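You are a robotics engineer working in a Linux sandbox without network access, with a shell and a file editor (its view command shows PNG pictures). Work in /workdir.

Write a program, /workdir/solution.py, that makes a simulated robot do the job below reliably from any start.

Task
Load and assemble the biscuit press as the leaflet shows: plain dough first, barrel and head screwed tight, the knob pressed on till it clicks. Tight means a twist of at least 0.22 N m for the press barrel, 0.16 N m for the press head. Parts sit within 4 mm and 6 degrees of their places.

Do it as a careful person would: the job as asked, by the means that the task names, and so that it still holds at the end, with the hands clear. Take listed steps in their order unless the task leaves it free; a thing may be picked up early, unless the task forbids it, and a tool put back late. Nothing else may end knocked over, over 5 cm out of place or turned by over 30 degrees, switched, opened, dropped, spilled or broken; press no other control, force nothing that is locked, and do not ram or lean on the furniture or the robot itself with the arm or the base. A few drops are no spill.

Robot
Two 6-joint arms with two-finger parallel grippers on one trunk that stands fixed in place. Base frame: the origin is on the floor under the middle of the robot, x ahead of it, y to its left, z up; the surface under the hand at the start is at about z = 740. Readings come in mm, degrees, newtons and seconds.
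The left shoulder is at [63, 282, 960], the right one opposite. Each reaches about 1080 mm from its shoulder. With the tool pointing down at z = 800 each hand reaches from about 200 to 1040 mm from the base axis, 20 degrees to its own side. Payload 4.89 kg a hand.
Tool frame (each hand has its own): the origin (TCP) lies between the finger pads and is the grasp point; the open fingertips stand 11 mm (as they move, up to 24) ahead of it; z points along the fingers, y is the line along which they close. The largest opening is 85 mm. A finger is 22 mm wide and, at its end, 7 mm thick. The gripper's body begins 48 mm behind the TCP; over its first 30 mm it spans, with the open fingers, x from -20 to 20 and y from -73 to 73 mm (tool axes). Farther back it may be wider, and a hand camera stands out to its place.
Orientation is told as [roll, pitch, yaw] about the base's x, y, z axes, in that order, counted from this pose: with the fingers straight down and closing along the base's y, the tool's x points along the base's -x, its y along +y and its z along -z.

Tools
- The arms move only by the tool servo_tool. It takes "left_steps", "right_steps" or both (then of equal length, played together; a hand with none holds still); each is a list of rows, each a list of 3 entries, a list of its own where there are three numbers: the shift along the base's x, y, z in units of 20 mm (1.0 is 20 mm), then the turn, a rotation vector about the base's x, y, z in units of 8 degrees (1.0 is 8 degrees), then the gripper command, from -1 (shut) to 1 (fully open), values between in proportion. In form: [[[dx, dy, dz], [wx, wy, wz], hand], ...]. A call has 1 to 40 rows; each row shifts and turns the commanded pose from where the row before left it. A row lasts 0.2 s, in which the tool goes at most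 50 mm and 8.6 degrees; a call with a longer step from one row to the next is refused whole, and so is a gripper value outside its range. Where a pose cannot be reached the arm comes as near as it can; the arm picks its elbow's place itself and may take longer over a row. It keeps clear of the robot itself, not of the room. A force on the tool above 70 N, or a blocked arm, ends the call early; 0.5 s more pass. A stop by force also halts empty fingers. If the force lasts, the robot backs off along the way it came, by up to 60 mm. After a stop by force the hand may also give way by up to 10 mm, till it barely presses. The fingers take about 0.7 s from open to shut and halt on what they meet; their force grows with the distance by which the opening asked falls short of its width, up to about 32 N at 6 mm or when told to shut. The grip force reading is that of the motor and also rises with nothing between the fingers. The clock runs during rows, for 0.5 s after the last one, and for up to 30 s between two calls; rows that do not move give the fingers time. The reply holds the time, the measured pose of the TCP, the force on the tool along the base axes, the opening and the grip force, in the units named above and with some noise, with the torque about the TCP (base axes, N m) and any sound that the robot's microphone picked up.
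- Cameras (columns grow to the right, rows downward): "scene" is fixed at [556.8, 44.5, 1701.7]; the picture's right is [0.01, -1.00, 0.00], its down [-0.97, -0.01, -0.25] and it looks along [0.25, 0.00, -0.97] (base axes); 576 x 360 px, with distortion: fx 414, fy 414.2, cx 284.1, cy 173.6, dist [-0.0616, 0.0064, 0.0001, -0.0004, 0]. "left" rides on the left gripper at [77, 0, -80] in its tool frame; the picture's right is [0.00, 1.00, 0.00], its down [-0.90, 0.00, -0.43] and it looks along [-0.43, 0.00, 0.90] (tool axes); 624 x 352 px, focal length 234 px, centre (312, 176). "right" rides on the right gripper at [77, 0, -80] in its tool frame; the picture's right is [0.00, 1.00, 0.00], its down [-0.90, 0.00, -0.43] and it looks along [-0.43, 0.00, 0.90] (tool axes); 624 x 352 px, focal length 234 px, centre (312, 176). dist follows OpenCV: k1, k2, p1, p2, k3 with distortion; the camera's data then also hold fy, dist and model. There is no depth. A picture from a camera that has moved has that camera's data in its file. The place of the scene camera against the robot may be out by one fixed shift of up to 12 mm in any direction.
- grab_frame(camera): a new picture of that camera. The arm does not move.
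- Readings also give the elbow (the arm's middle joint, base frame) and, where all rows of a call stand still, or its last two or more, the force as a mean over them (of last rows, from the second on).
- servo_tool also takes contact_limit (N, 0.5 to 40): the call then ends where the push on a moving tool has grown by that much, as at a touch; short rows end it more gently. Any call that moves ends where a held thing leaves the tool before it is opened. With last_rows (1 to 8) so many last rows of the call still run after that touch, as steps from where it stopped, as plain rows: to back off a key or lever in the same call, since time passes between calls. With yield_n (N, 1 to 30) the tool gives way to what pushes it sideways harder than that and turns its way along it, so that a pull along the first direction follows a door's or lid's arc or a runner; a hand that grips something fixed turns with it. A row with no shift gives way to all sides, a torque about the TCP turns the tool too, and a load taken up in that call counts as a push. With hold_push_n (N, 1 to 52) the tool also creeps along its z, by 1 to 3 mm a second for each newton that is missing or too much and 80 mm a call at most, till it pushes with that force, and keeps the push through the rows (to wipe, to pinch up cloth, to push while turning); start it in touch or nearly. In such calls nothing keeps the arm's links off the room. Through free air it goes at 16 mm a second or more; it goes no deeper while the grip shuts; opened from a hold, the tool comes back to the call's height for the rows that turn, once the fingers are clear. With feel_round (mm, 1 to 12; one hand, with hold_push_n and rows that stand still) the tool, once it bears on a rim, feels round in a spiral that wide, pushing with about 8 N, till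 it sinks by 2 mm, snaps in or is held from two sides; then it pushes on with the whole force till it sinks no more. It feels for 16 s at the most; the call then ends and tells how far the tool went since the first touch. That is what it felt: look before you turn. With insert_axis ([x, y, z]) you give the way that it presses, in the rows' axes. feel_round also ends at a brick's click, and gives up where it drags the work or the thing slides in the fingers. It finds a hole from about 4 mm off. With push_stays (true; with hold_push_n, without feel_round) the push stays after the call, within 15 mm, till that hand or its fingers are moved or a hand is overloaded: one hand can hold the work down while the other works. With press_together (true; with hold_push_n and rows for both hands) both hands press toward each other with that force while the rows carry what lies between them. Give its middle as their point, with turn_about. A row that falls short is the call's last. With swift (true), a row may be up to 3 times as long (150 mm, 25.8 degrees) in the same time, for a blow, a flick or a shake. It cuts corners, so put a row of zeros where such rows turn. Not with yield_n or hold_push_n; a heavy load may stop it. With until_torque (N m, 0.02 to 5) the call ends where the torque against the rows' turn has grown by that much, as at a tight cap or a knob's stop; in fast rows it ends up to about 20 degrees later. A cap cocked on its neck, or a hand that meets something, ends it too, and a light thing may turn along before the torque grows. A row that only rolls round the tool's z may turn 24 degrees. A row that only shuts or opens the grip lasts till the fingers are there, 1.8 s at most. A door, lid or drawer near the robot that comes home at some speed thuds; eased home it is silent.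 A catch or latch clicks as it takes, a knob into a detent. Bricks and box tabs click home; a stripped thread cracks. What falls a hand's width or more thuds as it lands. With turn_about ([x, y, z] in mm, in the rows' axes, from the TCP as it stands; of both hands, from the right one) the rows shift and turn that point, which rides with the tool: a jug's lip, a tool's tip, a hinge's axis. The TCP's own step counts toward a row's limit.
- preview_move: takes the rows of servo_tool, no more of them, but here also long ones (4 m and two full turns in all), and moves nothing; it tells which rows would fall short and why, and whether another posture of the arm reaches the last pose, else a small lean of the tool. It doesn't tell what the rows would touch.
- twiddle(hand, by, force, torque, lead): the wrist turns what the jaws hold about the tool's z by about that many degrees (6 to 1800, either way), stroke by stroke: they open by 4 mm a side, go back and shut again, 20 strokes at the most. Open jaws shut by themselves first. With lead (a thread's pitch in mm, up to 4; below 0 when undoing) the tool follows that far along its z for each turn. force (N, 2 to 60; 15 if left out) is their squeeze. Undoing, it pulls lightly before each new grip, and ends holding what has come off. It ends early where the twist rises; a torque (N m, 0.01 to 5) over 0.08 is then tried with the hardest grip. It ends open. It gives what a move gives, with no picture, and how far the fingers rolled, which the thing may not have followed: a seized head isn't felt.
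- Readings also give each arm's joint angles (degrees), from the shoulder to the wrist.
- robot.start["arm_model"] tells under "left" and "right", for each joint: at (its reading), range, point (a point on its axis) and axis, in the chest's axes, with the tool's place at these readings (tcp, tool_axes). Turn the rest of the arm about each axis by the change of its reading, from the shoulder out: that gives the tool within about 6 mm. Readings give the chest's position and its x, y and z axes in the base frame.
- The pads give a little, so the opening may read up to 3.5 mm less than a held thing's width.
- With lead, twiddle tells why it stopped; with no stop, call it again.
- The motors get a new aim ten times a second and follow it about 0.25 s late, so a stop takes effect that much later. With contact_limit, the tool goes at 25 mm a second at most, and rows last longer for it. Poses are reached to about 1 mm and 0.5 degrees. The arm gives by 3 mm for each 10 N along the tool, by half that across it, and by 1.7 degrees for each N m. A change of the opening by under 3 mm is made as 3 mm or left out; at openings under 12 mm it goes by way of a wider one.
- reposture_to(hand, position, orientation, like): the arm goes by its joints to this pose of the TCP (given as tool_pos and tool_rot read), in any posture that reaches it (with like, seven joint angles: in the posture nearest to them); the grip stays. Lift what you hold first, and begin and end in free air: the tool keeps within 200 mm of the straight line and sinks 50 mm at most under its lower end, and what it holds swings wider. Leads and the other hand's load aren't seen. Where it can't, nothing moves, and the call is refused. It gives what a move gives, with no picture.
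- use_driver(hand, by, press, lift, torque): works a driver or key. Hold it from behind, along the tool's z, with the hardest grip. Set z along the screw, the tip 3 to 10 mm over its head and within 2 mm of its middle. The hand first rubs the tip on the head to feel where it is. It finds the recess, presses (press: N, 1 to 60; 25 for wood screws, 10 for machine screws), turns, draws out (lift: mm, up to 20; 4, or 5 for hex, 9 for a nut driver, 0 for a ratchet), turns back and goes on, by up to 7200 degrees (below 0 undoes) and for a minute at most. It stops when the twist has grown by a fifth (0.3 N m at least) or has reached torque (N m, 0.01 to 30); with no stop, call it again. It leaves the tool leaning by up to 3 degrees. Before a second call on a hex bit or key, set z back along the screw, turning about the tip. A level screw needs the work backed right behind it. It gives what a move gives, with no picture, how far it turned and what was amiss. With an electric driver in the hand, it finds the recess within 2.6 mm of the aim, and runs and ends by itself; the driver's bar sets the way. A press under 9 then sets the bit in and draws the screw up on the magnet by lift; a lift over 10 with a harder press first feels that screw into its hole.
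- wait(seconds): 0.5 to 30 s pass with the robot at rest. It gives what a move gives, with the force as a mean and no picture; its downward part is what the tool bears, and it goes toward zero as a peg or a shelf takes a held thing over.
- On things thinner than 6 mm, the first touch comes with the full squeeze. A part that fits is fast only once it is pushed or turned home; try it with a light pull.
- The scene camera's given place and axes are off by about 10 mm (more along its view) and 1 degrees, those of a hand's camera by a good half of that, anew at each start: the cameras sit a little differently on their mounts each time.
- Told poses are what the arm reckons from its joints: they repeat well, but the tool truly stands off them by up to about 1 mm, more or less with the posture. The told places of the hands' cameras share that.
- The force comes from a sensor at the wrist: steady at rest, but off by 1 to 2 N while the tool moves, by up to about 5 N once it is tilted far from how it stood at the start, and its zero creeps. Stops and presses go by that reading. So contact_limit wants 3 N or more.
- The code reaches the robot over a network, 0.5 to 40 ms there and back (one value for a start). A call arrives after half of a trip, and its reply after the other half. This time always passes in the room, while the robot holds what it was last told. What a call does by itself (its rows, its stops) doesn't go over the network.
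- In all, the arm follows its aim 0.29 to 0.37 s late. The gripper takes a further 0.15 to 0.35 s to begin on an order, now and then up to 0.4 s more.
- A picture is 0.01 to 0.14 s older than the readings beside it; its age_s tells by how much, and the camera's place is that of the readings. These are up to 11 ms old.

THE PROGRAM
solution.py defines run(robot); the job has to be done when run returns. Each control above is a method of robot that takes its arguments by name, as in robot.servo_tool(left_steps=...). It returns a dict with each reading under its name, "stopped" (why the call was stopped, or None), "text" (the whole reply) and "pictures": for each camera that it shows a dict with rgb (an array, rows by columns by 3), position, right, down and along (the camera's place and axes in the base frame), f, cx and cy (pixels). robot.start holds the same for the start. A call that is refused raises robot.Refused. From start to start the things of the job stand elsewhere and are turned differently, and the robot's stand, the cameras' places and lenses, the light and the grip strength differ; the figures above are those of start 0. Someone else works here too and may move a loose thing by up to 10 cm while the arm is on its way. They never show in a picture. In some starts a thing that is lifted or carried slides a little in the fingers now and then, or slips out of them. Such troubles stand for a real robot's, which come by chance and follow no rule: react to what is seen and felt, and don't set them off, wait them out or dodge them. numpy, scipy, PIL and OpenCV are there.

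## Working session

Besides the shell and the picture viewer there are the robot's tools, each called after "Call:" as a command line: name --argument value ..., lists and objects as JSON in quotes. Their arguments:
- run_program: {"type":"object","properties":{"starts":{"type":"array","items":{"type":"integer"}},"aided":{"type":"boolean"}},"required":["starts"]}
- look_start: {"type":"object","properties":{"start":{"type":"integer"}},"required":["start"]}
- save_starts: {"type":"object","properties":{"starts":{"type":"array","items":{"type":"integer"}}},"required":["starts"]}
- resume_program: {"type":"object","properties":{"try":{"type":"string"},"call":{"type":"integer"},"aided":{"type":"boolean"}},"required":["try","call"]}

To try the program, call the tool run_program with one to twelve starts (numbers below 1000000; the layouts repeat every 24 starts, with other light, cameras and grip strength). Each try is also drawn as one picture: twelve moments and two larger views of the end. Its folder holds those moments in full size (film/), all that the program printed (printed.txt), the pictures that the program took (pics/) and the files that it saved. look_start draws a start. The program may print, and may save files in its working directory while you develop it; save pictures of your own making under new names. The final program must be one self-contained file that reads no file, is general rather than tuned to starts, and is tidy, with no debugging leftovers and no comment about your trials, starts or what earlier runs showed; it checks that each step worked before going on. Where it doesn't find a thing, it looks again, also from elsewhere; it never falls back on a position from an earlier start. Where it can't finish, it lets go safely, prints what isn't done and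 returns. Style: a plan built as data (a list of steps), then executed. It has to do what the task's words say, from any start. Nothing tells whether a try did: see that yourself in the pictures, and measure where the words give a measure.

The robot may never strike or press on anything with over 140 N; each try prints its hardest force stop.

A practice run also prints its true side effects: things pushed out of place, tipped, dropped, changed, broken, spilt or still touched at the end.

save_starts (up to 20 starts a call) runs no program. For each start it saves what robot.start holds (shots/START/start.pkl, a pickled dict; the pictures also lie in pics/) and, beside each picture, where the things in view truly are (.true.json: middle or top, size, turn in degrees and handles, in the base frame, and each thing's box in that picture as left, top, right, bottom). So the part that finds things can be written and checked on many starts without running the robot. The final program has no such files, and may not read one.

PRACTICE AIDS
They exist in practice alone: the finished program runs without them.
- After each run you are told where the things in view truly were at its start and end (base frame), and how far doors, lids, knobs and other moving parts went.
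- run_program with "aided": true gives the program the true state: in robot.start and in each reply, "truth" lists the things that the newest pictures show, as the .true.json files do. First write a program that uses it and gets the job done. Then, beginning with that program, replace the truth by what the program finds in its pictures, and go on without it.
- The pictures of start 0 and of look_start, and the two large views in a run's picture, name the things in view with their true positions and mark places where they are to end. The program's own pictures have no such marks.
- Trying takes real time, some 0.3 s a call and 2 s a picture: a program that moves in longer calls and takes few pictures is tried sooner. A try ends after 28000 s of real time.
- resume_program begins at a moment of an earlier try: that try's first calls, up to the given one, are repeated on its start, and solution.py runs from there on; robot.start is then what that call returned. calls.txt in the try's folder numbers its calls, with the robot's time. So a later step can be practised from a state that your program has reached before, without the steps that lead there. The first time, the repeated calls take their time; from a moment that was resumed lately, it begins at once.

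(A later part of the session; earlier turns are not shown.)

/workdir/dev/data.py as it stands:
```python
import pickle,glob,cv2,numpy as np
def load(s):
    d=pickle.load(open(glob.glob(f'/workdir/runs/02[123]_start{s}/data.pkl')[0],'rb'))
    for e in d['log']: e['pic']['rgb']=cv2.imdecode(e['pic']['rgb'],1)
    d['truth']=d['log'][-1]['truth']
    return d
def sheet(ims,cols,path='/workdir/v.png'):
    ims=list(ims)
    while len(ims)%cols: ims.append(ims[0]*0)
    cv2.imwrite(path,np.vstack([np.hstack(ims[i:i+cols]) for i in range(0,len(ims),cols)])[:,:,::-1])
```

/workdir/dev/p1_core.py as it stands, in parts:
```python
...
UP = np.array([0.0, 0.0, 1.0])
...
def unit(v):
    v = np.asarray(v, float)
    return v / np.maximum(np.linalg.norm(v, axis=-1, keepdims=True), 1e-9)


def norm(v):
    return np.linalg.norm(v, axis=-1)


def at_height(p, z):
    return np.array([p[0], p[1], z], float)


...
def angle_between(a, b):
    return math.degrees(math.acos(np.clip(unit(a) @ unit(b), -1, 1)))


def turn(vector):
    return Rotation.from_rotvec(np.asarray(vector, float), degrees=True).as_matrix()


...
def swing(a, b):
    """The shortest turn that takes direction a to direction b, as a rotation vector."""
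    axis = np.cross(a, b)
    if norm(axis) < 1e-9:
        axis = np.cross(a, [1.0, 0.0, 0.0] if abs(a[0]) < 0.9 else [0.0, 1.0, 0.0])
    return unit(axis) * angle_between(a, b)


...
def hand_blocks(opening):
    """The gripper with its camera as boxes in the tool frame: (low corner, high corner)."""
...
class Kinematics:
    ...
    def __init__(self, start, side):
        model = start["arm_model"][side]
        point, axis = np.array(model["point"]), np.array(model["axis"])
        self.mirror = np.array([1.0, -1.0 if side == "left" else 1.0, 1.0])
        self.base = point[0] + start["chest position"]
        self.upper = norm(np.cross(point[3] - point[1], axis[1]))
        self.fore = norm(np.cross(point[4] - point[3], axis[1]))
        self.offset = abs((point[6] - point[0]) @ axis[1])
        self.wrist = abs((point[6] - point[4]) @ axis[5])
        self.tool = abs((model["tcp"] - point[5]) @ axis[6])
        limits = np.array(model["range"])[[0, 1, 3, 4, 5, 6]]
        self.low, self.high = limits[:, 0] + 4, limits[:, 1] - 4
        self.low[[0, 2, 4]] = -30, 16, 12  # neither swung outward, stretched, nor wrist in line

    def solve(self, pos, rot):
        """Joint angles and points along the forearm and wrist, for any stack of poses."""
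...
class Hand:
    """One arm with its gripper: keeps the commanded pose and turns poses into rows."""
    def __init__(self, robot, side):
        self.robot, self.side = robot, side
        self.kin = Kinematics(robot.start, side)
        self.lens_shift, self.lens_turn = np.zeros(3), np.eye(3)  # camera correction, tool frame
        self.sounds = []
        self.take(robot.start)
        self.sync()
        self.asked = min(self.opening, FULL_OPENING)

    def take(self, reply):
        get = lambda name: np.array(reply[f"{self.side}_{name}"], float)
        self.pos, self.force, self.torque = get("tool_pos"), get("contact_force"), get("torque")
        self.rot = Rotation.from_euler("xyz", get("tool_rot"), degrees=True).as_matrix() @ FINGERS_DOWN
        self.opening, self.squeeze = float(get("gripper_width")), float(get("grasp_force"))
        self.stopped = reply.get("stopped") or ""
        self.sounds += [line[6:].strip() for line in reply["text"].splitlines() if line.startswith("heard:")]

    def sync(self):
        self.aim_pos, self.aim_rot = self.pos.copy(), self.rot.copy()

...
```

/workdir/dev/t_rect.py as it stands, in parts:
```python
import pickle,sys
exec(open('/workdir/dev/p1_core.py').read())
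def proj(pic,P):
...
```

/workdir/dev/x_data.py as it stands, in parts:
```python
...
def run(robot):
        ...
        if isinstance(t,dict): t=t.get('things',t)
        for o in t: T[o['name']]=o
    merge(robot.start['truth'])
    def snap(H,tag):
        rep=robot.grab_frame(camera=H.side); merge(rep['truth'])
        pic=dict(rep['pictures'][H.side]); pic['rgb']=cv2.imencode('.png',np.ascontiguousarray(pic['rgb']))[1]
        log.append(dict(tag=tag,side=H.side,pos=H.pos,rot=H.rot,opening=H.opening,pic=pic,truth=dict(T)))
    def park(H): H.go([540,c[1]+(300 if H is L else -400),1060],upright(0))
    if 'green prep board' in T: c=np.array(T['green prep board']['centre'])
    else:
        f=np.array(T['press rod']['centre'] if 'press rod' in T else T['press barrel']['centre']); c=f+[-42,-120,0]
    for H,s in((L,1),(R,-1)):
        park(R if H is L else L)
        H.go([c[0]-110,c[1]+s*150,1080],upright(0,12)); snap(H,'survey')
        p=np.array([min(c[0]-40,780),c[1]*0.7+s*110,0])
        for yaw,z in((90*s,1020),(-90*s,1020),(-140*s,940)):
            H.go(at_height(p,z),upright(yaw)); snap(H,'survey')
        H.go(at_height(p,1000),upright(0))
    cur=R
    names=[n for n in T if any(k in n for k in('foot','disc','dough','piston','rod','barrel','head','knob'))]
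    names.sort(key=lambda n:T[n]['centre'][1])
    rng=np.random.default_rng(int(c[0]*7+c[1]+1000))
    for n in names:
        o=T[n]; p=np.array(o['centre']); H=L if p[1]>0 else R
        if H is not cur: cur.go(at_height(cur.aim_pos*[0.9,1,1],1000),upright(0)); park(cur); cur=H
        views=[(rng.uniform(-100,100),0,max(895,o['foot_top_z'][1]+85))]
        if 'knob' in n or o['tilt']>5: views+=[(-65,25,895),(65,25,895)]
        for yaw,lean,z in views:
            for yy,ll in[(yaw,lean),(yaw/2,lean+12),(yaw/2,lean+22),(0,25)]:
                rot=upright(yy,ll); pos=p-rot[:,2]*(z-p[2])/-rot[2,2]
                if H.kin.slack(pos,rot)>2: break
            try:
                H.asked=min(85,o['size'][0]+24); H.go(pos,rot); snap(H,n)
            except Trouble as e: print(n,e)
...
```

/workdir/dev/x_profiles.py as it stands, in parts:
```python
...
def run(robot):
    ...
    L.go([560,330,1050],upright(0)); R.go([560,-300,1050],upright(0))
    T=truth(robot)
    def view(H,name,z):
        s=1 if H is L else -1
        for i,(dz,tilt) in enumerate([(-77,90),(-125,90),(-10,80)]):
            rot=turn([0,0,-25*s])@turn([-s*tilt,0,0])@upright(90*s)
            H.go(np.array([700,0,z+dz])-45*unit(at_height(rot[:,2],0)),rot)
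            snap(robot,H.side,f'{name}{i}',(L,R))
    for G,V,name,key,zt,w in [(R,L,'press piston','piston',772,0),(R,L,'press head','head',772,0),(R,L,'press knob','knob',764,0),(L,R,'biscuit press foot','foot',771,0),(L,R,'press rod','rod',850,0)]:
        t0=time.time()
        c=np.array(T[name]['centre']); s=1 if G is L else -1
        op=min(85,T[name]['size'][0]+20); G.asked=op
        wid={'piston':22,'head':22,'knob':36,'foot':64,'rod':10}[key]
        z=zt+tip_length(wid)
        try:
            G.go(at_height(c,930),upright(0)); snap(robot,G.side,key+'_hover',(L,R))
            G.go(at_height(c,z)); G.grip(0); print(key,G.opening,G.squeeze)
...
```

View /workdir/v.png

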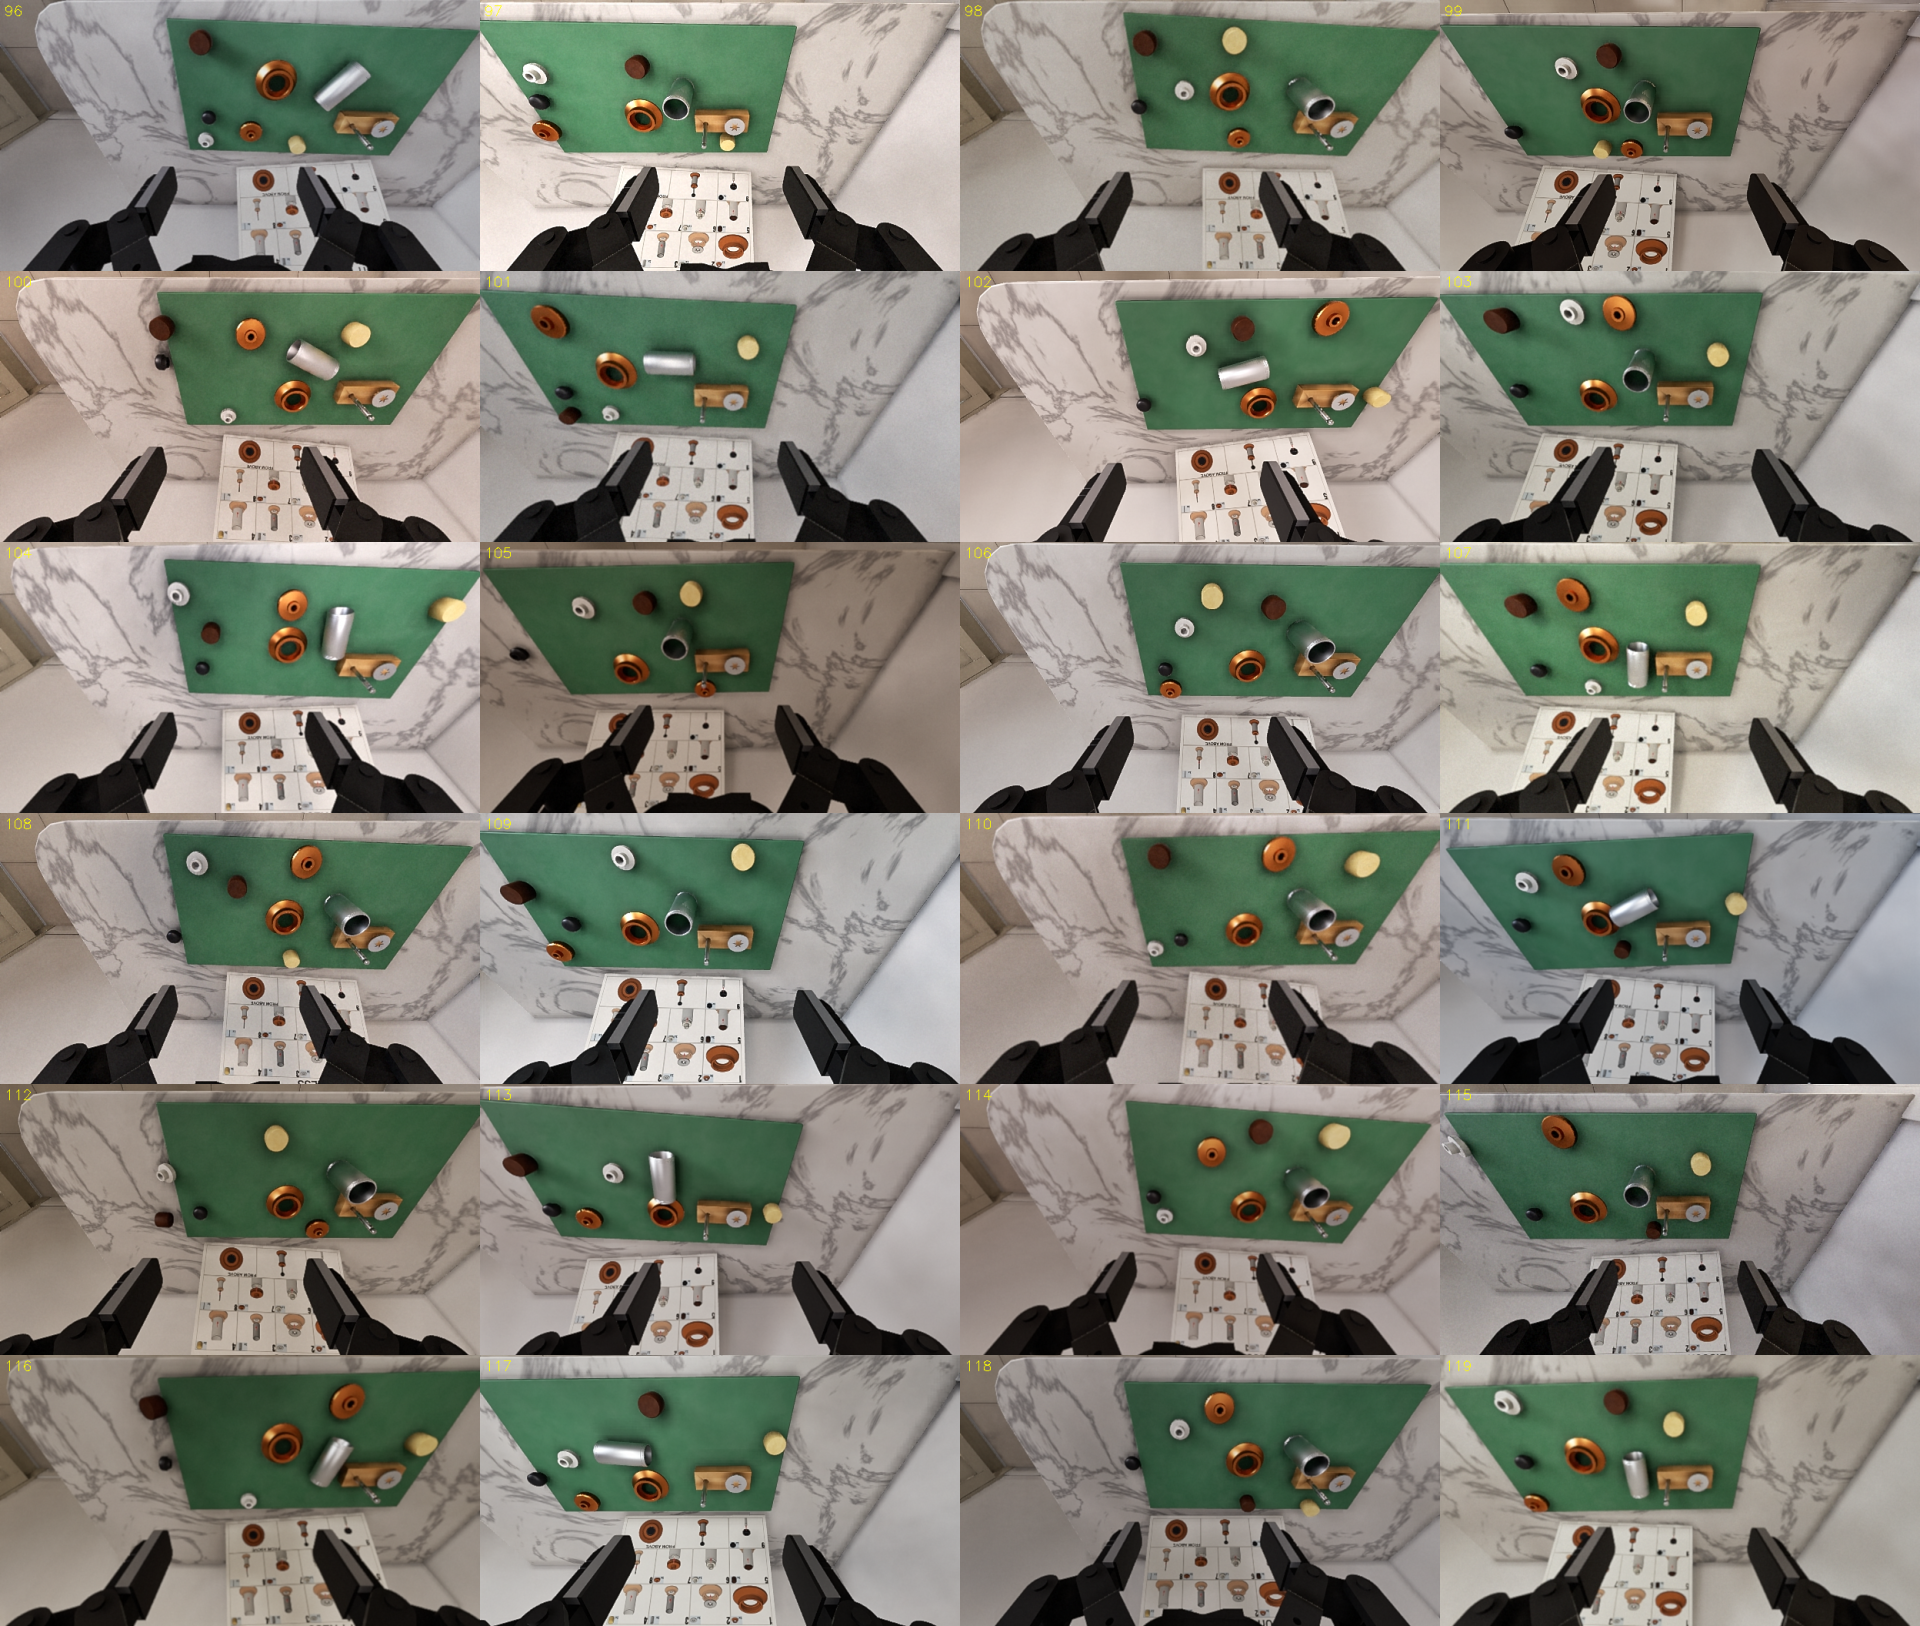

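```bash
cd /workdir; cat > dev/p2_shapes.py <<'E'


# ---------------------------------------------------------------------------------- the things

class Shape:
    """A solid of revolution about z, or with a stretch a block with rounded corners.

    The profile lists (radius, height) corners: along the underside outward, up, and back in.
    """
    CELL, MARGIN, FACETS = 0.25, 50.0, 48

    def __init__(self, colour, profile, stretch=(0.0, 0.0), pitch=3.0):
        self.colour, self.profile, self.stretch = colour, np.array(profile, float), np.array(stretch)
        self.radius, self.height = self.profile.max(0)
        self.extent = math.hypot(self.radius + norm(self.stretch), self.height / 2)
        self.build_field()
        self.build_edges(pitch)

    def build_field(self):
        size = ((self.profile.max(0) + 2 * self.MARGIN) / self.CELL).astype(int)
        solid = np.zeros(size[::-1], np.uint8)
        for half in (self.profile, self.profile * [-1, 1]):
            cv2.fillPoly(solid, [np.round((half + self.MARGIN) / self.CELL).astype(np.int32)], 1)
        away = lambda mask: cv2.distanceTransform(mask, cv2.DIST_L2, cv2.DIST_MASK_PRECISE)
        self.field = (away(1 - solid) - away(solid)) * self.CELL

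    def build_edges(self, pitch):
        """Samples every edge of a mesh, with its direction and the normals of its two faces."""
        def circle(offset):
            angle = (np.arange(self.FACETS) + offset) * 2 * np.pi / self.FACETS
            return np.stack([np.cos(angle), np.sin(angle)], -1)

        def spin(section, ring, stretch):
            flat = section[:, None, :1] * ring + np.sign(ring) * stretch
            return np.concatenate([flat, np.broadcast_to(section[:, None, 1:], flat.shape[:2] + (1,))], -1)

        self.rings = spin(self.profile, circle(0.5), self.stretch)
        faces = spin(unit(np.roll(self.profile, -1, 0) - self.profile)[:, ::-1] * [1, -1], circle(1), 0)
        start = np.concatenate([self.rings, self.rings]).reshape(-1, 3)
        span = np.concatenate([np.roll(self.rings, -1, 1), np.roll(self.rings, -1, 0)]).reshape(-1, 3) - start
        sides = np.stack([np.concatenate([faces, faces]),
                          np.concatenate([np.roll(faces, 1, 0), np.roll(faces, 1, 1)])], -2).reshape(-1, 2, 3)
        radius = self.profile[:, 0]
        real = np.repeat(np.r_[radius > 0, np.abs(faces[:, 0, 2]) < 0.99] & np.r_[radius >= 0, radius > 0], self.FACETS)
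        count = np.ceil(norm(span) / pitch).astype(int) * real
        edge = np.repeat(np.arange(len(count)), count)
        share = np.concatenate([(np.arange(n) + 0.5) / n for n in count if n])
        self.points = start[edge] + share[:, None] * span[edge]
        self.spans, self.sides = span[edge] / count[edge, None], sides[edge]
        self.crease = (self.sides[:, 0] * self.sides[:, 1]).sum(-1) < 0.6

    def distance(self, points):
        """Signed distance of points in the shape's own frame, saturating at the margin."""
        flat = np.abs(points[..., :2]) - self.stretch if self.stretch.any() else points[..., :2]
        radius = norm(np.maximum(flat, 0)) if self.stretch.any() else norm(flat)
        cell = lambda v, size: np.clip((v + self.MARGIN) / self.CELL + 0.5, 0, size - 1).astype(int)
        return self.field[cell(points[..., 2], self.field.shape[0]), cell(radius, self.field.shape[1])]


DOUGH = [(0, 0), (19.5, 0), (20.5, 1), (20.5, 34), (19.5, 35), (0, 35)]
SHAPES = {
    "foot": Shape("copper", [(20, 0), (46, 0), (46, 3), (34, 14), (32, 17), (32, 27), (26.5, 27), (25, 25),
                             (25, 16), (20, 16)]),
    "disc": Shape("steel", [(0, 0), (24.5, 0), (24.5, 2), (0, 2)]),
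    "barrel": Shape("steel", [(22, 0), (24.5, 0), (24.5, 100), (22, 100)]),
    "plain": Shape("yellow", DOUGH),
    "cocoa": Shape("brown", DOUGH),
    "piston": Shape("white", [(0, 0), (21, 0), (21, 10), (11, 10), (11, 26), (6, 26), (6, 12), (0, 12)]),
    "head": Shape("copper", [(25, 0), (30, 0), (30, 14), (28, 16), (11, 16), (11, 26), (6, 26), (6, 10), (25, 10)]),
    "rod": Shape("steel", [(0, 0), (3, 0), (5, 3), (5, 107), (3, 110), (0, 110)]),
    "knob": Shape("black", [(5, 0), (10.5, 0), (11, 4), (16, 7), (18, 11), (18, 16), (15, 21.5), (8, 24.3), (0, 25),
                            (0, 12), (5, 12)]),
    "holder": Shape("tan", [(0, 0), (1, 0), (1, 30), (0, 30)], stretch=(64, 24)),
    "board": Shape("green", [(0, 0), (1, 0), (1, 12), (0, 12)], stretch=(164, 299), pitch=8),
}
TABLE_TOP = 740.0
BOARD_TOP = TABLE_TOP + SHAPES["board"].height


@dataclass(eq=False)
class Thing:
    name: str
    pos: np.ndarray  # the middle of its underside
    rot: np.ndarray = field(default_factory=lambda: np.eye(3))

    @property
    def shape(self):
        return SHAPES[self.name]

    @property
    def axis(self):
        return self.rot[:, 2]

    @property
    def middle(self):
        return self.pos + self.axis * self.shape.height / 2

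    @property
    def tilt(self):
        return angle_between(self.axis, UP)

    def copy(self):
        return Thing(self.name, self.pos.copy(), self.rot.copy())

    def placed(self, points):
        return points @ self.rot.T + self.pos

    def distance(self, points):
        return self.shape.distance((points - self.pos) @ self.rot)

    def nudge(self, shift, spin=(0, 0, 0)):
        middle = self.middle + shift
        self.rot = turn(spin) @ self.rot
        self.pos = middle - self.axis * self.shape.height / 2

    def hides(self, points, eye, margin):
        """Which points it hides from the eye."""
        ray = unit(eye - points)
        along = ((self.middle - points) * ray).sum(-1)
        room = self.shape.extent ** 2 - ((self.middle - points) ** 2).sum(-1) + along ** 2
        half = np.sqrt(np.maximum(room, 0))
        near = np.flatnonzero((room > 0) & (along + half > 1.5))
        depth = np.linspace(np.maximum(along - half, 1.5)[near], (along + half)[near], 56).T
        hidden = np.zeros(len(points), bool)
        hidden[near] = self.distance(points[near, None] + depth[..., None] * ray[near, None]).min(-1, initial=9) < margin
        return hidden
E
cat > dev/p3_vision.py <<'E'


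# -------------------------------------------------------------------------------------- seeing

class Picture:
    """One picture of a hand's camera, which follows later corrections of that camera's place."""

    def __init__(self, data, hand):
        self.hand, self.rgb = hand, data["rgb"]
        self.focal, self.centre = data["f"], np.array([data["cx"], data["cy"]]) - 0.5
        self.told_eye = np.array(data["position"], float)
        self.told_axes = np.array([data["right"], data["down"], data["along"]], float)
        self.tool_rot = self.told_axes.T @ hand.lens_axes
        self.tool_pos = self.told_eye - self.tool_rot @ hand.lens_place
        red, green, blue = np.moveaxis(cv2.GaussianBlur(self.rgb.astype(np.float32), (0, 0), 0.6), -1, 0)
        self.tones = np.dstack([(red + green + blue) / 3, red - green, 0.7 * (blue - green)])
        self.open = np.ones(self.rgb.shape[:2], np.uint8)  # not covered by the hand's own fingers
        for low, high in hand_blocks(hand.opening)[:8]:
            corners = np.array([[x, y, z] for x in (low[0], high[0]) for y in (low[1], high[1])
                                for z in (max(low[2], -62), high[2])])
            hull = cv2.convexHull(self.project(corners @ self.tool_rot.T + self.tool_pos).astype(np.int32))
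            cv2.fillConvexPoly(self.open, hull, 0)
        self.open = cv2.erode(self.open, np.ones((5, 5), np.uint8), borderValue=0)

    @property
    def eye(self):
        return self.told_eye + self.hand.lens_fix[:3] @ self.told_axes

    @property
    def axes(self):
        return self.told_axes @ turn(self.hand.lens_fix[3:] @ self.told_axes).T

    def project(self, points):
        local = (points - self.eye) @ self.axes.T
        return self.centre + self.focal * local[..., :2] / np.maximum(local[..., 2:], 1.0)

    def on_plane(self, pixels, z):
        ray = np.concatenate([(pixels - self.centre) / self.focal, np.ones(pixels.shape[:-1] + (1,))], -1) @ self.axes
        return self.eye + ray * (z - self.eye[2]) / np.minimum(ray[..., 2:], -0.05)

    @staticmethod
    def sample(image, pixels):
        flat = pixels.reshape(len(pixels), -1, 2).astype(np.float32)
        return cv2.remap(image, flat, None, cv2.INTER_LINEAR).reshape(pixels.shape[:-1] + image.shape[2:])

    def edges(self, thing, others, reach):
        """Finds the thing's visible edges in the picture, at most reach pixels from where they are due."""
        shape, eye, axes = thing.shape, self.eye, self.axes
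        facing = (shape.sides * ((eye - thing.pos) @ thing.rot - shape.points)[:, None]).sum(-1) > 0
        shown = (facing[:, 0] != facing[:, 1]) | (facing[:, 0] & shape.crease)
        points, spans = thing.placed(shape.points[shown]), shape.spans[shown] @ thing.rot.T
        keep = self.sample(self.open, self.project(points)) > 0
        for other in [thing] + [o for o in others if o.name not in (thing.name, "board")]:
            keep[keep] = ~other.hides(points[keep], eye, -0.6 if other is thing else 0.5)
        if keep.sum() < 6:
            return None
        points, spans = points[keep], spans[keep]
        pixels, local = self.project(points), (points - eye) @ axes.T
        slope = (axes[:2] - (local[:, :2] / local[:, 2:])[..., None] * axes[2]) * (self.focal / local[:, 2, None, None])
        run = (slope @ spans[..., None])[..., 0]
        along = unit(run)
        across = along[:, ::-1] * [1, -1]
        steps = np.arange(-reach - 1, reach + 1.01, 0.5)
        grid = (pixels[:, None, None] + steps[:, None, None] * across[:, None, None]
                + np.array([-1.0, 0.0, 1.0])[:, None] * along[:, None, None])
        tones = self.sample(self.tones, grid).mean(2)
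        change = norm(tones[:, 2:] - tones[:, :-2])
        peak = (change[:, 1:-1] >= change[:, :-2]) & (change[:, 1:-1] >= change[:, 2:])
        merit = peak * np.sqrt(change[:, 1:-1]) * np.exp(-0.9 * (steps[2:-2] / reach) ** 2)
        best, rows = merit.argmax(1), np.arange(len(points))
        before, top, after = (change[rows, best + k] for k in range(3))
        offset = steps[best + 2] + np.clip(0.25 * (after - before) / np.maximum(2 * top - before - after, 1e-3), -0.5, 0.5)
        strength = peak.any(1) * top ** 2 / (top ** 2 + 6.0 ** 2)
        return Edges(points, (across[:, None] @ slope)[:, 0], offset, norm(run), strength)


@dataclass
class Edges:
    points: np.ndarray  # on the thing
    pull: np.ndarray  # pixels across the edge for each millimetre that a point moves
    offset: np.ndarray  # pixels from where the edge is due to where it was found
    length: np.ndarray
    strength: np.ndarray

    def jacobian(self, pivot):
        return np.hstack([self.pull, np.radians(np.cross(self.points - pivot, self.pull))])

    @property
    def support(self):
        """How many pixels of edge are where they are due."""
        return (self.length * self.strength * np.exp(-0.5 * (self.offset / 0.6) ** 2)).sum()


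def adjust(things, pictures, others, rule, reaches=(5, 3, 2, 1.5), hands=()):
    """Fits the things' poses, and the given hands' cameras, to the edges in the pictures.

    rule(thing) gives what else is known of a pose: rows and right-hand sides, in standard deviations.
    """
    slots = {id(item): slice(6 * k, 6 * k + 6) for k, item in enumerate([*things, *hands])}
    size = 6 * len(slots)

    def spread(rows, item):
        wide = np.zeros((len(rows), size))
        wide[:, slots[id(item)]] = rows
        return wide

    for reach in reaches:
        rows, offsets, weights = [np.zeros((0, size))], [[]], [[]]
        for picture in pictures:
            for thing in things:
                edges = picture.edges(thing, others, reach)
                if edges is None:
                    continue
                rows.append(spread(edges.jacobian(thing.middle), thing))
                if picture.hand in hands:
                    frame = np.kron(np.eye(2), picture.told_axes.T)
                    rows[-1] -= spread(edges.jacobian(picture.eye) @ frame, picture.hand)
                offsets.append(edges.offset)
                weights.append(edges.strength * np.minimum(edges.length, 5) / 2)
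        rows, offsets, weights = np.vstack(rows), np.concatenate(offsets), np.concatenate(weights)
        known = [(spread(a, thing), b) for thing in things for a, b in [rule(thing)]]
        known += [(spread(np.diag(1 / LENS_SPREAD), hand), -hand.lens_fix / LENS_SPREAD) for hand in hands]
        a, b = np.vstack([a for a, _ in known]), np.concatenate([b for _, b in known])
        step = np.zeros(size)
        for scale in np.geomspace(reach, max(0.35, reach / 5), 5):
            weighted = rows.T * weights / (1 + ((offsets - rows @ step) / scale) ** 2) ** 2
            step = np.linalg.solve(weighted @ rows + a.T @ a + 0.01 * np.eye(size), weighted @ offsets + a.T @ b)
        for thing in things:
            thing.nudge(*step[slots[id(thing)]].reshape(2, 3))
        for hand in hands:
            hand.lens_fix = hand.lens_fix + step[slots[id(hand)]]


LENS_SPREAD = np.array([5.0, 5.0, 5.0, 0.6, 0.6, 0.6])


def standing_at(z):
    """The rule for a thing that stands upright at a known height."""
    return lambda thing: (np.eye(6)[2:5] * 30, 30 * np.r_[z - thing.pos[2], swing(thing.axis, UP)[:2]])
E
python3 - <<'E'
s=open('/workdir/dev/p1_core.py').read()
s=s.replace("""        self.lens_shift, self.lens_turn = np.zeros(3), np.eye(3)  # camera correction, tool frame
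        self.sounds = []
        self.take(robot.start)
        self.sync()
""","""        self.sounds = []
        self.take(robot.start)
        self.sync()
        camera = robot.start["pictures"][side]
        self.lens_place = (camera["position"] - self.pos) @ self.rot
        self.lens_axes = np.array([camera["right"], camera["down"], camera["along"]]) @ self.rot
        self.lens_fix = np.zeros(6)  # shift and turn of the true camera against the told one
""")
open('/workdir/dev/p1_core.py','w').write(s)
E
cat > dev/lib.py <<'E'
import glob,time,sys,types
for f in sorted(glob.glob('/workdir/dev/p[0-9]_*.py')): exec(compile(open(f).read(),f,'exec'))
from data import load,sheet
NAMES={'foot':'biscuit press foot','disc':'star disc','plain':'plain dough log','cocoa':'cocoa dough log','piston':'press piston','rod':'press rod','barrel':'press barrel','head':'press head','knob':'press knob','holder':'beech holder','board':'green prep board'}
def setup(s):
    d=load(s); robot=types.SimpleNamespace(start=d['start'])
    hands={k:Hand(robot,k) for k in('left','right')}
    return d,hands
def pic_of(e,hands):
    h=hands[e['side']]; h.opening=e['opening']; p=Picture(e['pic'],h); p.tag=e['tag']; return p
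def true_things(T):
    out={}
    for k,n in NAMES.items():
        o=T.get(n)
        if not o: continue
        c=np.array(o['centre']); R=np.eye(3)
        if k=='holder': R=turn(o['yaw']*UP)
        if k=='board': R=turn((o['yaw']+90)*UP)
        if o['tilt']>3:
            if k!='barrel': continue
            R=turn(o['yaw']*UP)@turn([90,0,0]); t=Thing(k,c-R[:,2]*50,R)
        else: t=Thing(k,at_height(c,o['foot_top_z'][0]),R)
        out[k]=t
    return out
def draw(p,things,others=(),sc=2,im=None):
    im=cv2.resize(p.rgb,None,fx=sc,fy=sc,interpolation=cv2.INTER_CUBIC)
    for t in things:
        e=p.edges(t,others,1.5)
        if e is None: continue
        for uv,o,s in zip((p.project(e.points)+0.5)*sc-0.5,e.offset,e.strength):
            cv2.circle(im,tuple(int(round(x*8)) for x in uv),6,(0,255,255) if abs(o)<0.6 and s>0.5 else (255,0,255),-1,cv2.LINE_AA,3)
    return im
def crop(p,im,t,half=60,sc=2):
    u,v=(p.project(t.middle)*sc).astype(int); h=half*sc
    return np.pad(im,((h*9,h*9),(h*9,h*9),(0,0)))[v+8*h:v+10*h,u+8*h:u+10*h]
E
cd dev; cat > t_cal.py <<'E'
from lib import *
import pickle
E={}; cal={}
for s in range(96,120):
    t0=time.time(); d,H=setup(s); P=[pic_of(e,H) for e in d['log']]; S=[p for p in P if p.tag=='survey']
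    T=true_things(d['truth']); W={k:t.copy() for k,t in T.items()}; o=list(W.values())
    rule=lambda t: standing_at(T[t.name].pos[2])(t)
    adjust([W['board']],S,o,rule,(12,8,5,3,2),hands=list(H.values()))
    f0={k:h.lens_fix.copy() for k,h in H.items()}
    use=[W[k] for k in('board','foot','head','plain','cocoa','piston','disc') if k in W]
    adjust(use,S,o,rule,(3,2,1.5,1.5),hands=list(H.values()))
    cal[s]={k:h.lens_fix.copy() for k,h in H.items()}
    print(s,np.round(H['left'].lens_fix,1),np.round(H['left'].lens_fix-f0['left'],1)[:3],'board',np.round(W['board'].pos-T['board'].pos,1)[:2],round(time.time()-t0,1))
    for k in T:
        if k in('board','holder') or T[k].tilt>3: continue
        E.setdefault(k+' survey',[]).append((W[k].pos-T[k].pos)[:2])
        for p in [p for p in P if p.tag==NAMES[k]][:1]:
            t=W[k].copy(); adjust([t],[p],o,rule); E.setdefault(k,[]).append((t.pos-T[k].pos)[:2])
pickle.dump(cal,open('cal.pkl','wb'))
for k,v in sorted(E.items()): v=np.array(v); print(k,len(v),v.mean(0).round(2),v.std(0).round(2),np.abs(v).max(0).round(1))
E
python3 t_cal.py
```

```text
96 [-7.1 -1.1 -9.1 -0.2 -0.  -0.9] [ 0.4 -0.7  0.2] board [0.5 2.3] 0.8
97 [-1.8  0.9 -8.6 -0.7  0.7  0.3] [ 0.2 -1.2 -0. ] board [1.1 0.3] 0.8
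98 [ 1.   4.3 -8.9 -0.4 -0.2  0.3] [-0.3 -1.  -0. ] board [1.  0.8] 0.8
99 [ 0.5  0.  -2.6  0.4 -0.3  0.6] [-0.2 -1.3 -0.2] board [ 0.5 -0.4] 0.8
100 [ 0.2 -1.  -8.   0.   0.1 -0.4] [ 0.4 -1.3  0.2] board [-0.8  0.3] 0.7
101 [ 2.3  1.1 -9.   0.5  0.4 -0.3] [-0.  -1.   0.1] board [-0.9  0. ] 0.8
102 [ 3.3  5.  -6.4 -0.2 -0.2 -0.4] [ 0.1 -0.7 -0.1] board [ 0.8 -0.4] 0.8
103 [-2.  -1.3  2.7  0.1 -0.3 -0.5] [ 0.4 -1.2 -0. ] board [ 1.1 -0.6] 0.8
104 [ 0.3  0.1 -3.7 -0.1  0.1  0.5] [-0.3 -1.6  0. ] board [ 0.7 -0.4] 0.8
105 [  3.    4.3 -13.3  -0.4   0.3  -0.5] [ 0.4 -0.5 -0.1] board [ 1.2 -1.8] 0.7
106 [ 0.2  6.1 -8.5  0.1 -0.   0.1] [ 0.  -1.3 -0.1] board [0.1 0. ] 0.7
107 [-0.9 -0.3  1.4  0.   0.2 -0.3] [ 0.1 -1.4 -0. ] board [-0.8  0.4] 0.8
108 [-0.2  4.  -1.6  0.5 -0.2 -0.2] [ 0.1 -1.3  0. ] board [ 0.2 -0.5] 0.8
109 [-4.2 -1.5  1.7  0.3  0.1 -0.3] [ 0.3 -0.5  0.2] board [0.2 0.6] 0.8
110 [-2.7  3.4 -5.1 -0.   0.  -0.4] [-0.1 -1.4 -0. ] board [0.6 0.2] 0.7
111 [  0.5   2.  -10.2  -0.5   0.4  -0.7] [ 0.3 -0.5 -0.2] board [0.8 2.2] 0.8
112 [ 1.7  3.  -2.8 -0.5 -0.1 -0. ] [ 0.  -1.2 -0.2] board [0.6 0.9] 0.6
113 [-3.5 -2.9 -1.9  0.4 -0.2  0.6] [ 0.1 -1.3  0.8] board [0.4 1.7] 0.8
114 [  0.2   3.6 -17.7  -0.1  -0.1   0.7] [-0.5 -0.4 -0.1] board [ 0.4 -1. ] 0.8
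115 [  2.2  -4.1 -13.9  -0.   -0.1   0. ] [ 0. -1. -0.] board [ 0.4 -1.3] 0.7
116 [-5.8  1.9 -8.8  0.1  0.5 -1.3] [-0.2 -0.8 -0.1] board [-0.2  1.2] 0.7
117 [ 6.1 -0.7  9.5  0.2 -0.  -0.3] [ 0.1 -1.2  0.1] board [ 0.1 -0. ] 0.8
118 [ 0.1  1.   7.8  0.3  0.1 -0.2] [ 0.1 -1.1  0.2] board [-0.1 -0.2] 0.8
119 [-0.6  1.1 -2.3  0.1 -0.2 -0.4] [ 0.2 -0.4 -0.1] board [0.1 0.5] 0.8
barrel 13 [0.13 0.39] [1.23 1.09] [2.2 3.2]
barrel survey 13 [0. 0.] [0. 0.] [0. 0.]
cocoa 22 [0.01 0.55] [1.11 1.19] [2.4 3.9]
cocoa survey 22 [0.46 0.13] [0.75 0.93] [1.6 2. ]
disc 24 [0.16 0.53] [0.87 1.07] [2.  2.4]
disc survey 24 [0.55 1.33] [1.24 1.15] [2.9 4.1]
foot 24 [-0.18  0.36] [0.79 0.98] [2.  2.3]
foot survey 24 [0.81 0.16] [0.67 0.7 ] [2.4 1.9]
head 24 [0.18 0.1 ] [1.09 0.85] [2.8 1.7]
head survey 24 [ 0.58 -0.47] [1.23 1.04] [3.5 2.3]
knob 21 [ 0.08 -0.7 ] [0.63 0.84] [1.5 2. ]
knob survey 21 [0. 0.] [0. 0.] [0. 0.]
piston 22 [ 0.52 -0.16] [0.88 0.69] [2.7 1.4]
piston survey 22 [ 0.74 -0.75] [1.31 0.74] [4.  2.7]
plain 24 [-0.72  0.4 ] [1.02 1.09] [3.2 2.2]
plain survey 24 [-0.24  0.66] [1.16 1.26] [2.4 3.3]
rod 24 [0.25 0.67] [1.09 1.04] [2.3 3. ]
rod survey 24 [0. 0.] [0. 0.] [0. 0.]
```

```bash
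cd /workdir/dev; cat > t_ov.py <<'E'
from lib import *
import pickle
cal=pickle.load(open('cal.pkl','rb')); ims=[]
for s in map(int,sys.argv[1].split(',')):
    d,H=setup(s)
    for k in H: H[k].lens_fix=cal[s][k]
    P=[pic_of(e,H) for e in d['log']]; T=true_things(d['truth']); o=list(T.values())
    for k in sys.argv[2].split(','):
        for p in [p for p in P if p.tag==NAMES[k if k!='holder' else 'disc']][:1]:
            t=T[k].copy(); adjust([t],[p],o,standing_at(t.pos[2]))
            h=int(p.focal*t.shape.extent/norm(t.middle-p.eye)*1.25)+3; sc=max(2,int(round(190/h)))
            ims.append(cv2.resize(crop(p,draw(p,[t],o,sc),t,h,sc),(380,380),interpolation=cv2.INTER_AREA))
sheet(ims,5)
E
python3 t_ov.py 97,106 foot,disc,barrel,plain,cocoa,piston,head,rod,knob,holder
```

```text
(no output)
```

View /workdir/v.png

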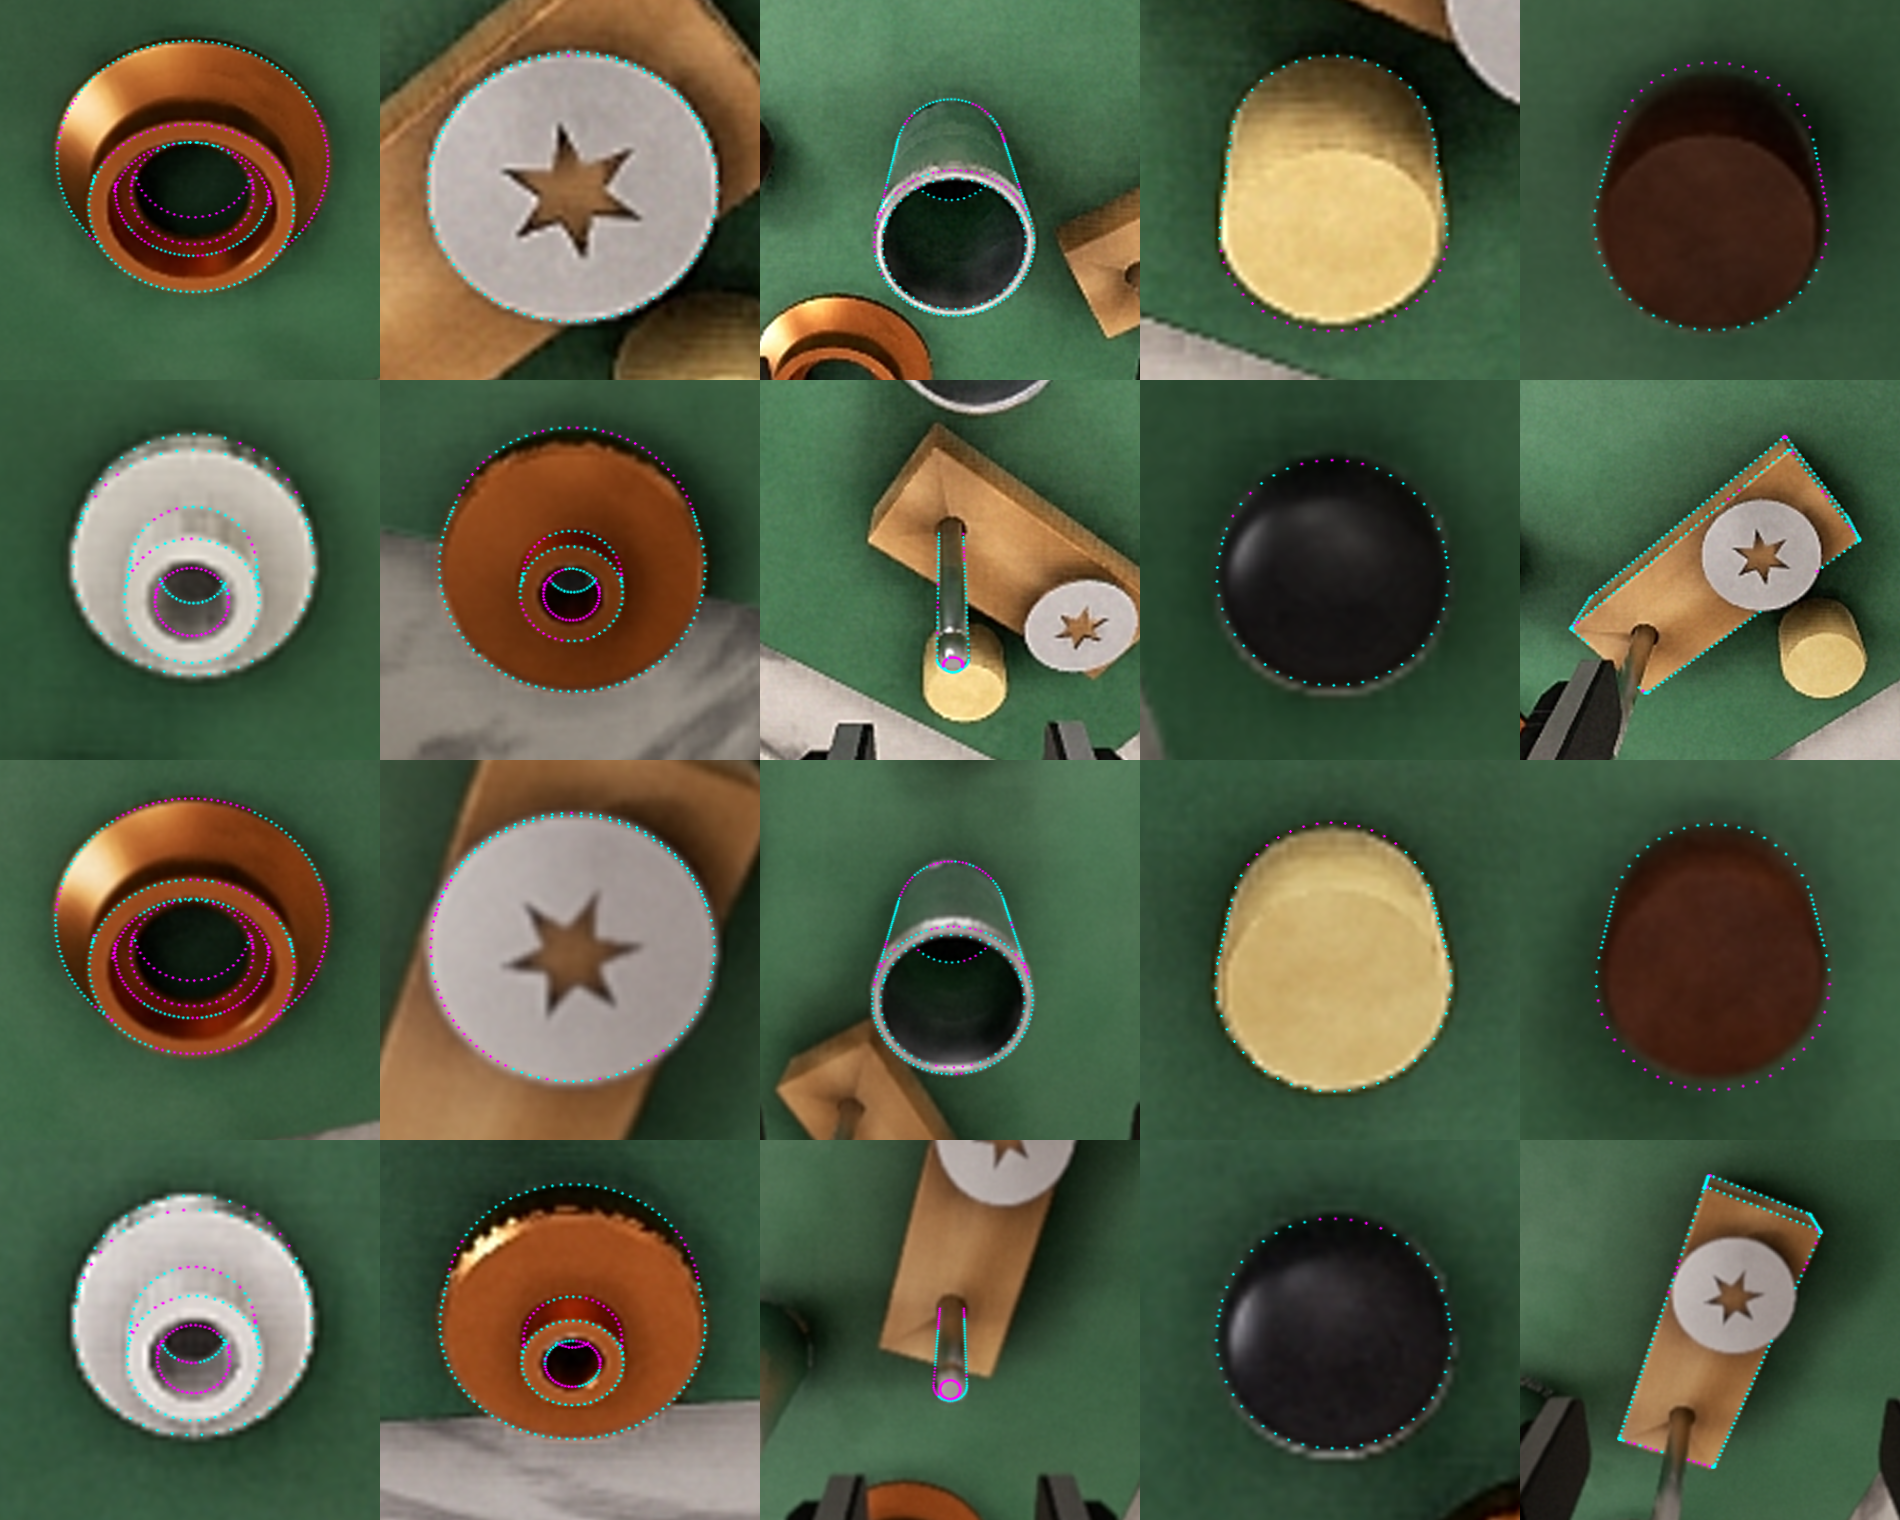

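```bash
cd /workdir/dev; cat > t_hough.py <<'E'
from lib import *
import pickle
cal=pickle.load(open('cal.pkl','rb'))
keys=sys.argv[1].split(','); acc={}
for s in range(96,120):
    d,H=setup(s)
    for k in H: H[k].lens_fix=cal[s][k]
    P=[pic_of(e,H) for e in d['log']]; T=true_things(d['truth']); o=list(T.values())
    for k in keys:
        if k not in T or T[k].tilt>3: continue
        for p in P:
            t=T[k].copy()
            if norm(t.middle-p.eye)>300: continue
            uv=p.project(t.middle)
            if not(50<uv[0]<574 and 45<uv[1]<200): continue
            adjust([t],[p],o,standing_at(t.pos[2]))
            sh=t.shape; r=np.arange(0,sh.radius+4,0.25); h=np.arange(max(-2,sh.height-38),sh.height+3,0.25); a=np.arange(24)*np.pi/12
            Pt=t.pos+np.stack(np.broadcast_arrays(r[None,:,None]*np.cos(a),r[None,:,None]*np.sin(a),h[:,None,None]),-1)
            g=np.sqrt((cv2.Sobel(p.tones,-1,1,0)**2+cv2.Sobel(p.tones,-1,0,1)**2).sum(-1))
            v=p.sample(g,p.project(Pt)).mean(-1); acc.setdefault(k,[r,h,0,0]); acc[k][2]+=v/v.max(); acc[k][3]+=1
ims=[]
for k,(r,h,v,n) in acc.items():
    v=v/v.max(); im=cv2.applyColorMap((v**1.5*255).astype(np.uint8)[::-1],cv2.COLORMAP_TURBO)[:,:,::-1]; im=np.ascontiguousarray(cv2.resize(im,None,fx=3,fy=3,interpolation=cv2.INTER_CUBIC))
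    pr=SHAPES[k].profile; cv2.polylines(im,[np.stack([pr[:,0]*12,(h[-1]-pr[:,1])*12],-1).astype(np.int32)+1],True,(255,255,255),1)
    pk=(v==cv2.dilate(v,np.ones((7,7))))&(v>0.3); print(k,n,[(float(r[j]),float(h[i]),round(float(v[i,j]),2)) for i,j in zip(*np.nonzero(pk))])
    c=np.zeros((500,620,3),np.uint8); c[:im.shape[0],:im.shape[1]]=im; ims.append(c)
sheet(ims,3)
E
python3 t_hough.py foot,barrel,plain,cocoa,piston,head,knob,disc,rod
```

```text
foot 75 [(26.75, -1.0, 0.53), (46.5, 3.0, 0.99), (33.25, 14.0, 0.63), (18.75, 15.25, 0.91), (30.25, 19.5, 0.59), (35.0, 22.75, 0.66), (26.25, 26.75, 0.82), (32.5, 26.75, 1.0)]
plain 59 [(21.0, 8.25, 0.55), (20.5, 33.5, 1.0)]
cocoa 79 [(20.25, 3.75, 0.5), (21.0, 15.5, 0.47), (20.25, 33.5, 1.0)]
piston 84 [(0.0, 8.25, 0.57), (21.25, 10.25, 0.97), (11.25, 11.75, 0.37), (0.75, 13.25, 0.56), (7.0, 25.5, 1.0), (11.25, 25.75, 0.59)]
head 66 [(29.25, -0.5, 0.37), (0.0, 8.0, 0.53), (5.75, 8.5, 0.41), (30.25, 13.5, 0.88), (11.0, 15.25, 0.48), (0.0, 16.75, 0.57), (11.0, 25.75, 0.42), (6.5, 26.0, 1.0)]
knob 89 [(10.0, -2.0, 0.39), (0.0, 1.5, 0.48), (2.25, 3.75, 0.46), (0.0, 6.25, 0.53), (13.25, 16.75, 0.43), (16.25, 21.25, 1.0)]
disc 67 [(6.75, 2.0, 0.72), (24.75, 2.0, 1.0)]
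rod 95 [(5.25, 73.5, 0.68), (5.25, 77.0, 0.68), (1.0, 85.75, 0.55), (5.5, 86.5, 0.73), (0.0, 96.0, 0.89), (5.25, 99.75, 0.75), (8.75, 107.0, 0.34), (4.0, 109.25, 1.0), (8.75, 110.5, 0.33)]
barrel 48 [(25.25, 94.0, 0.53), (22.0, 100.0, 1.0), (24.25, 100.25, 0.61)]
```

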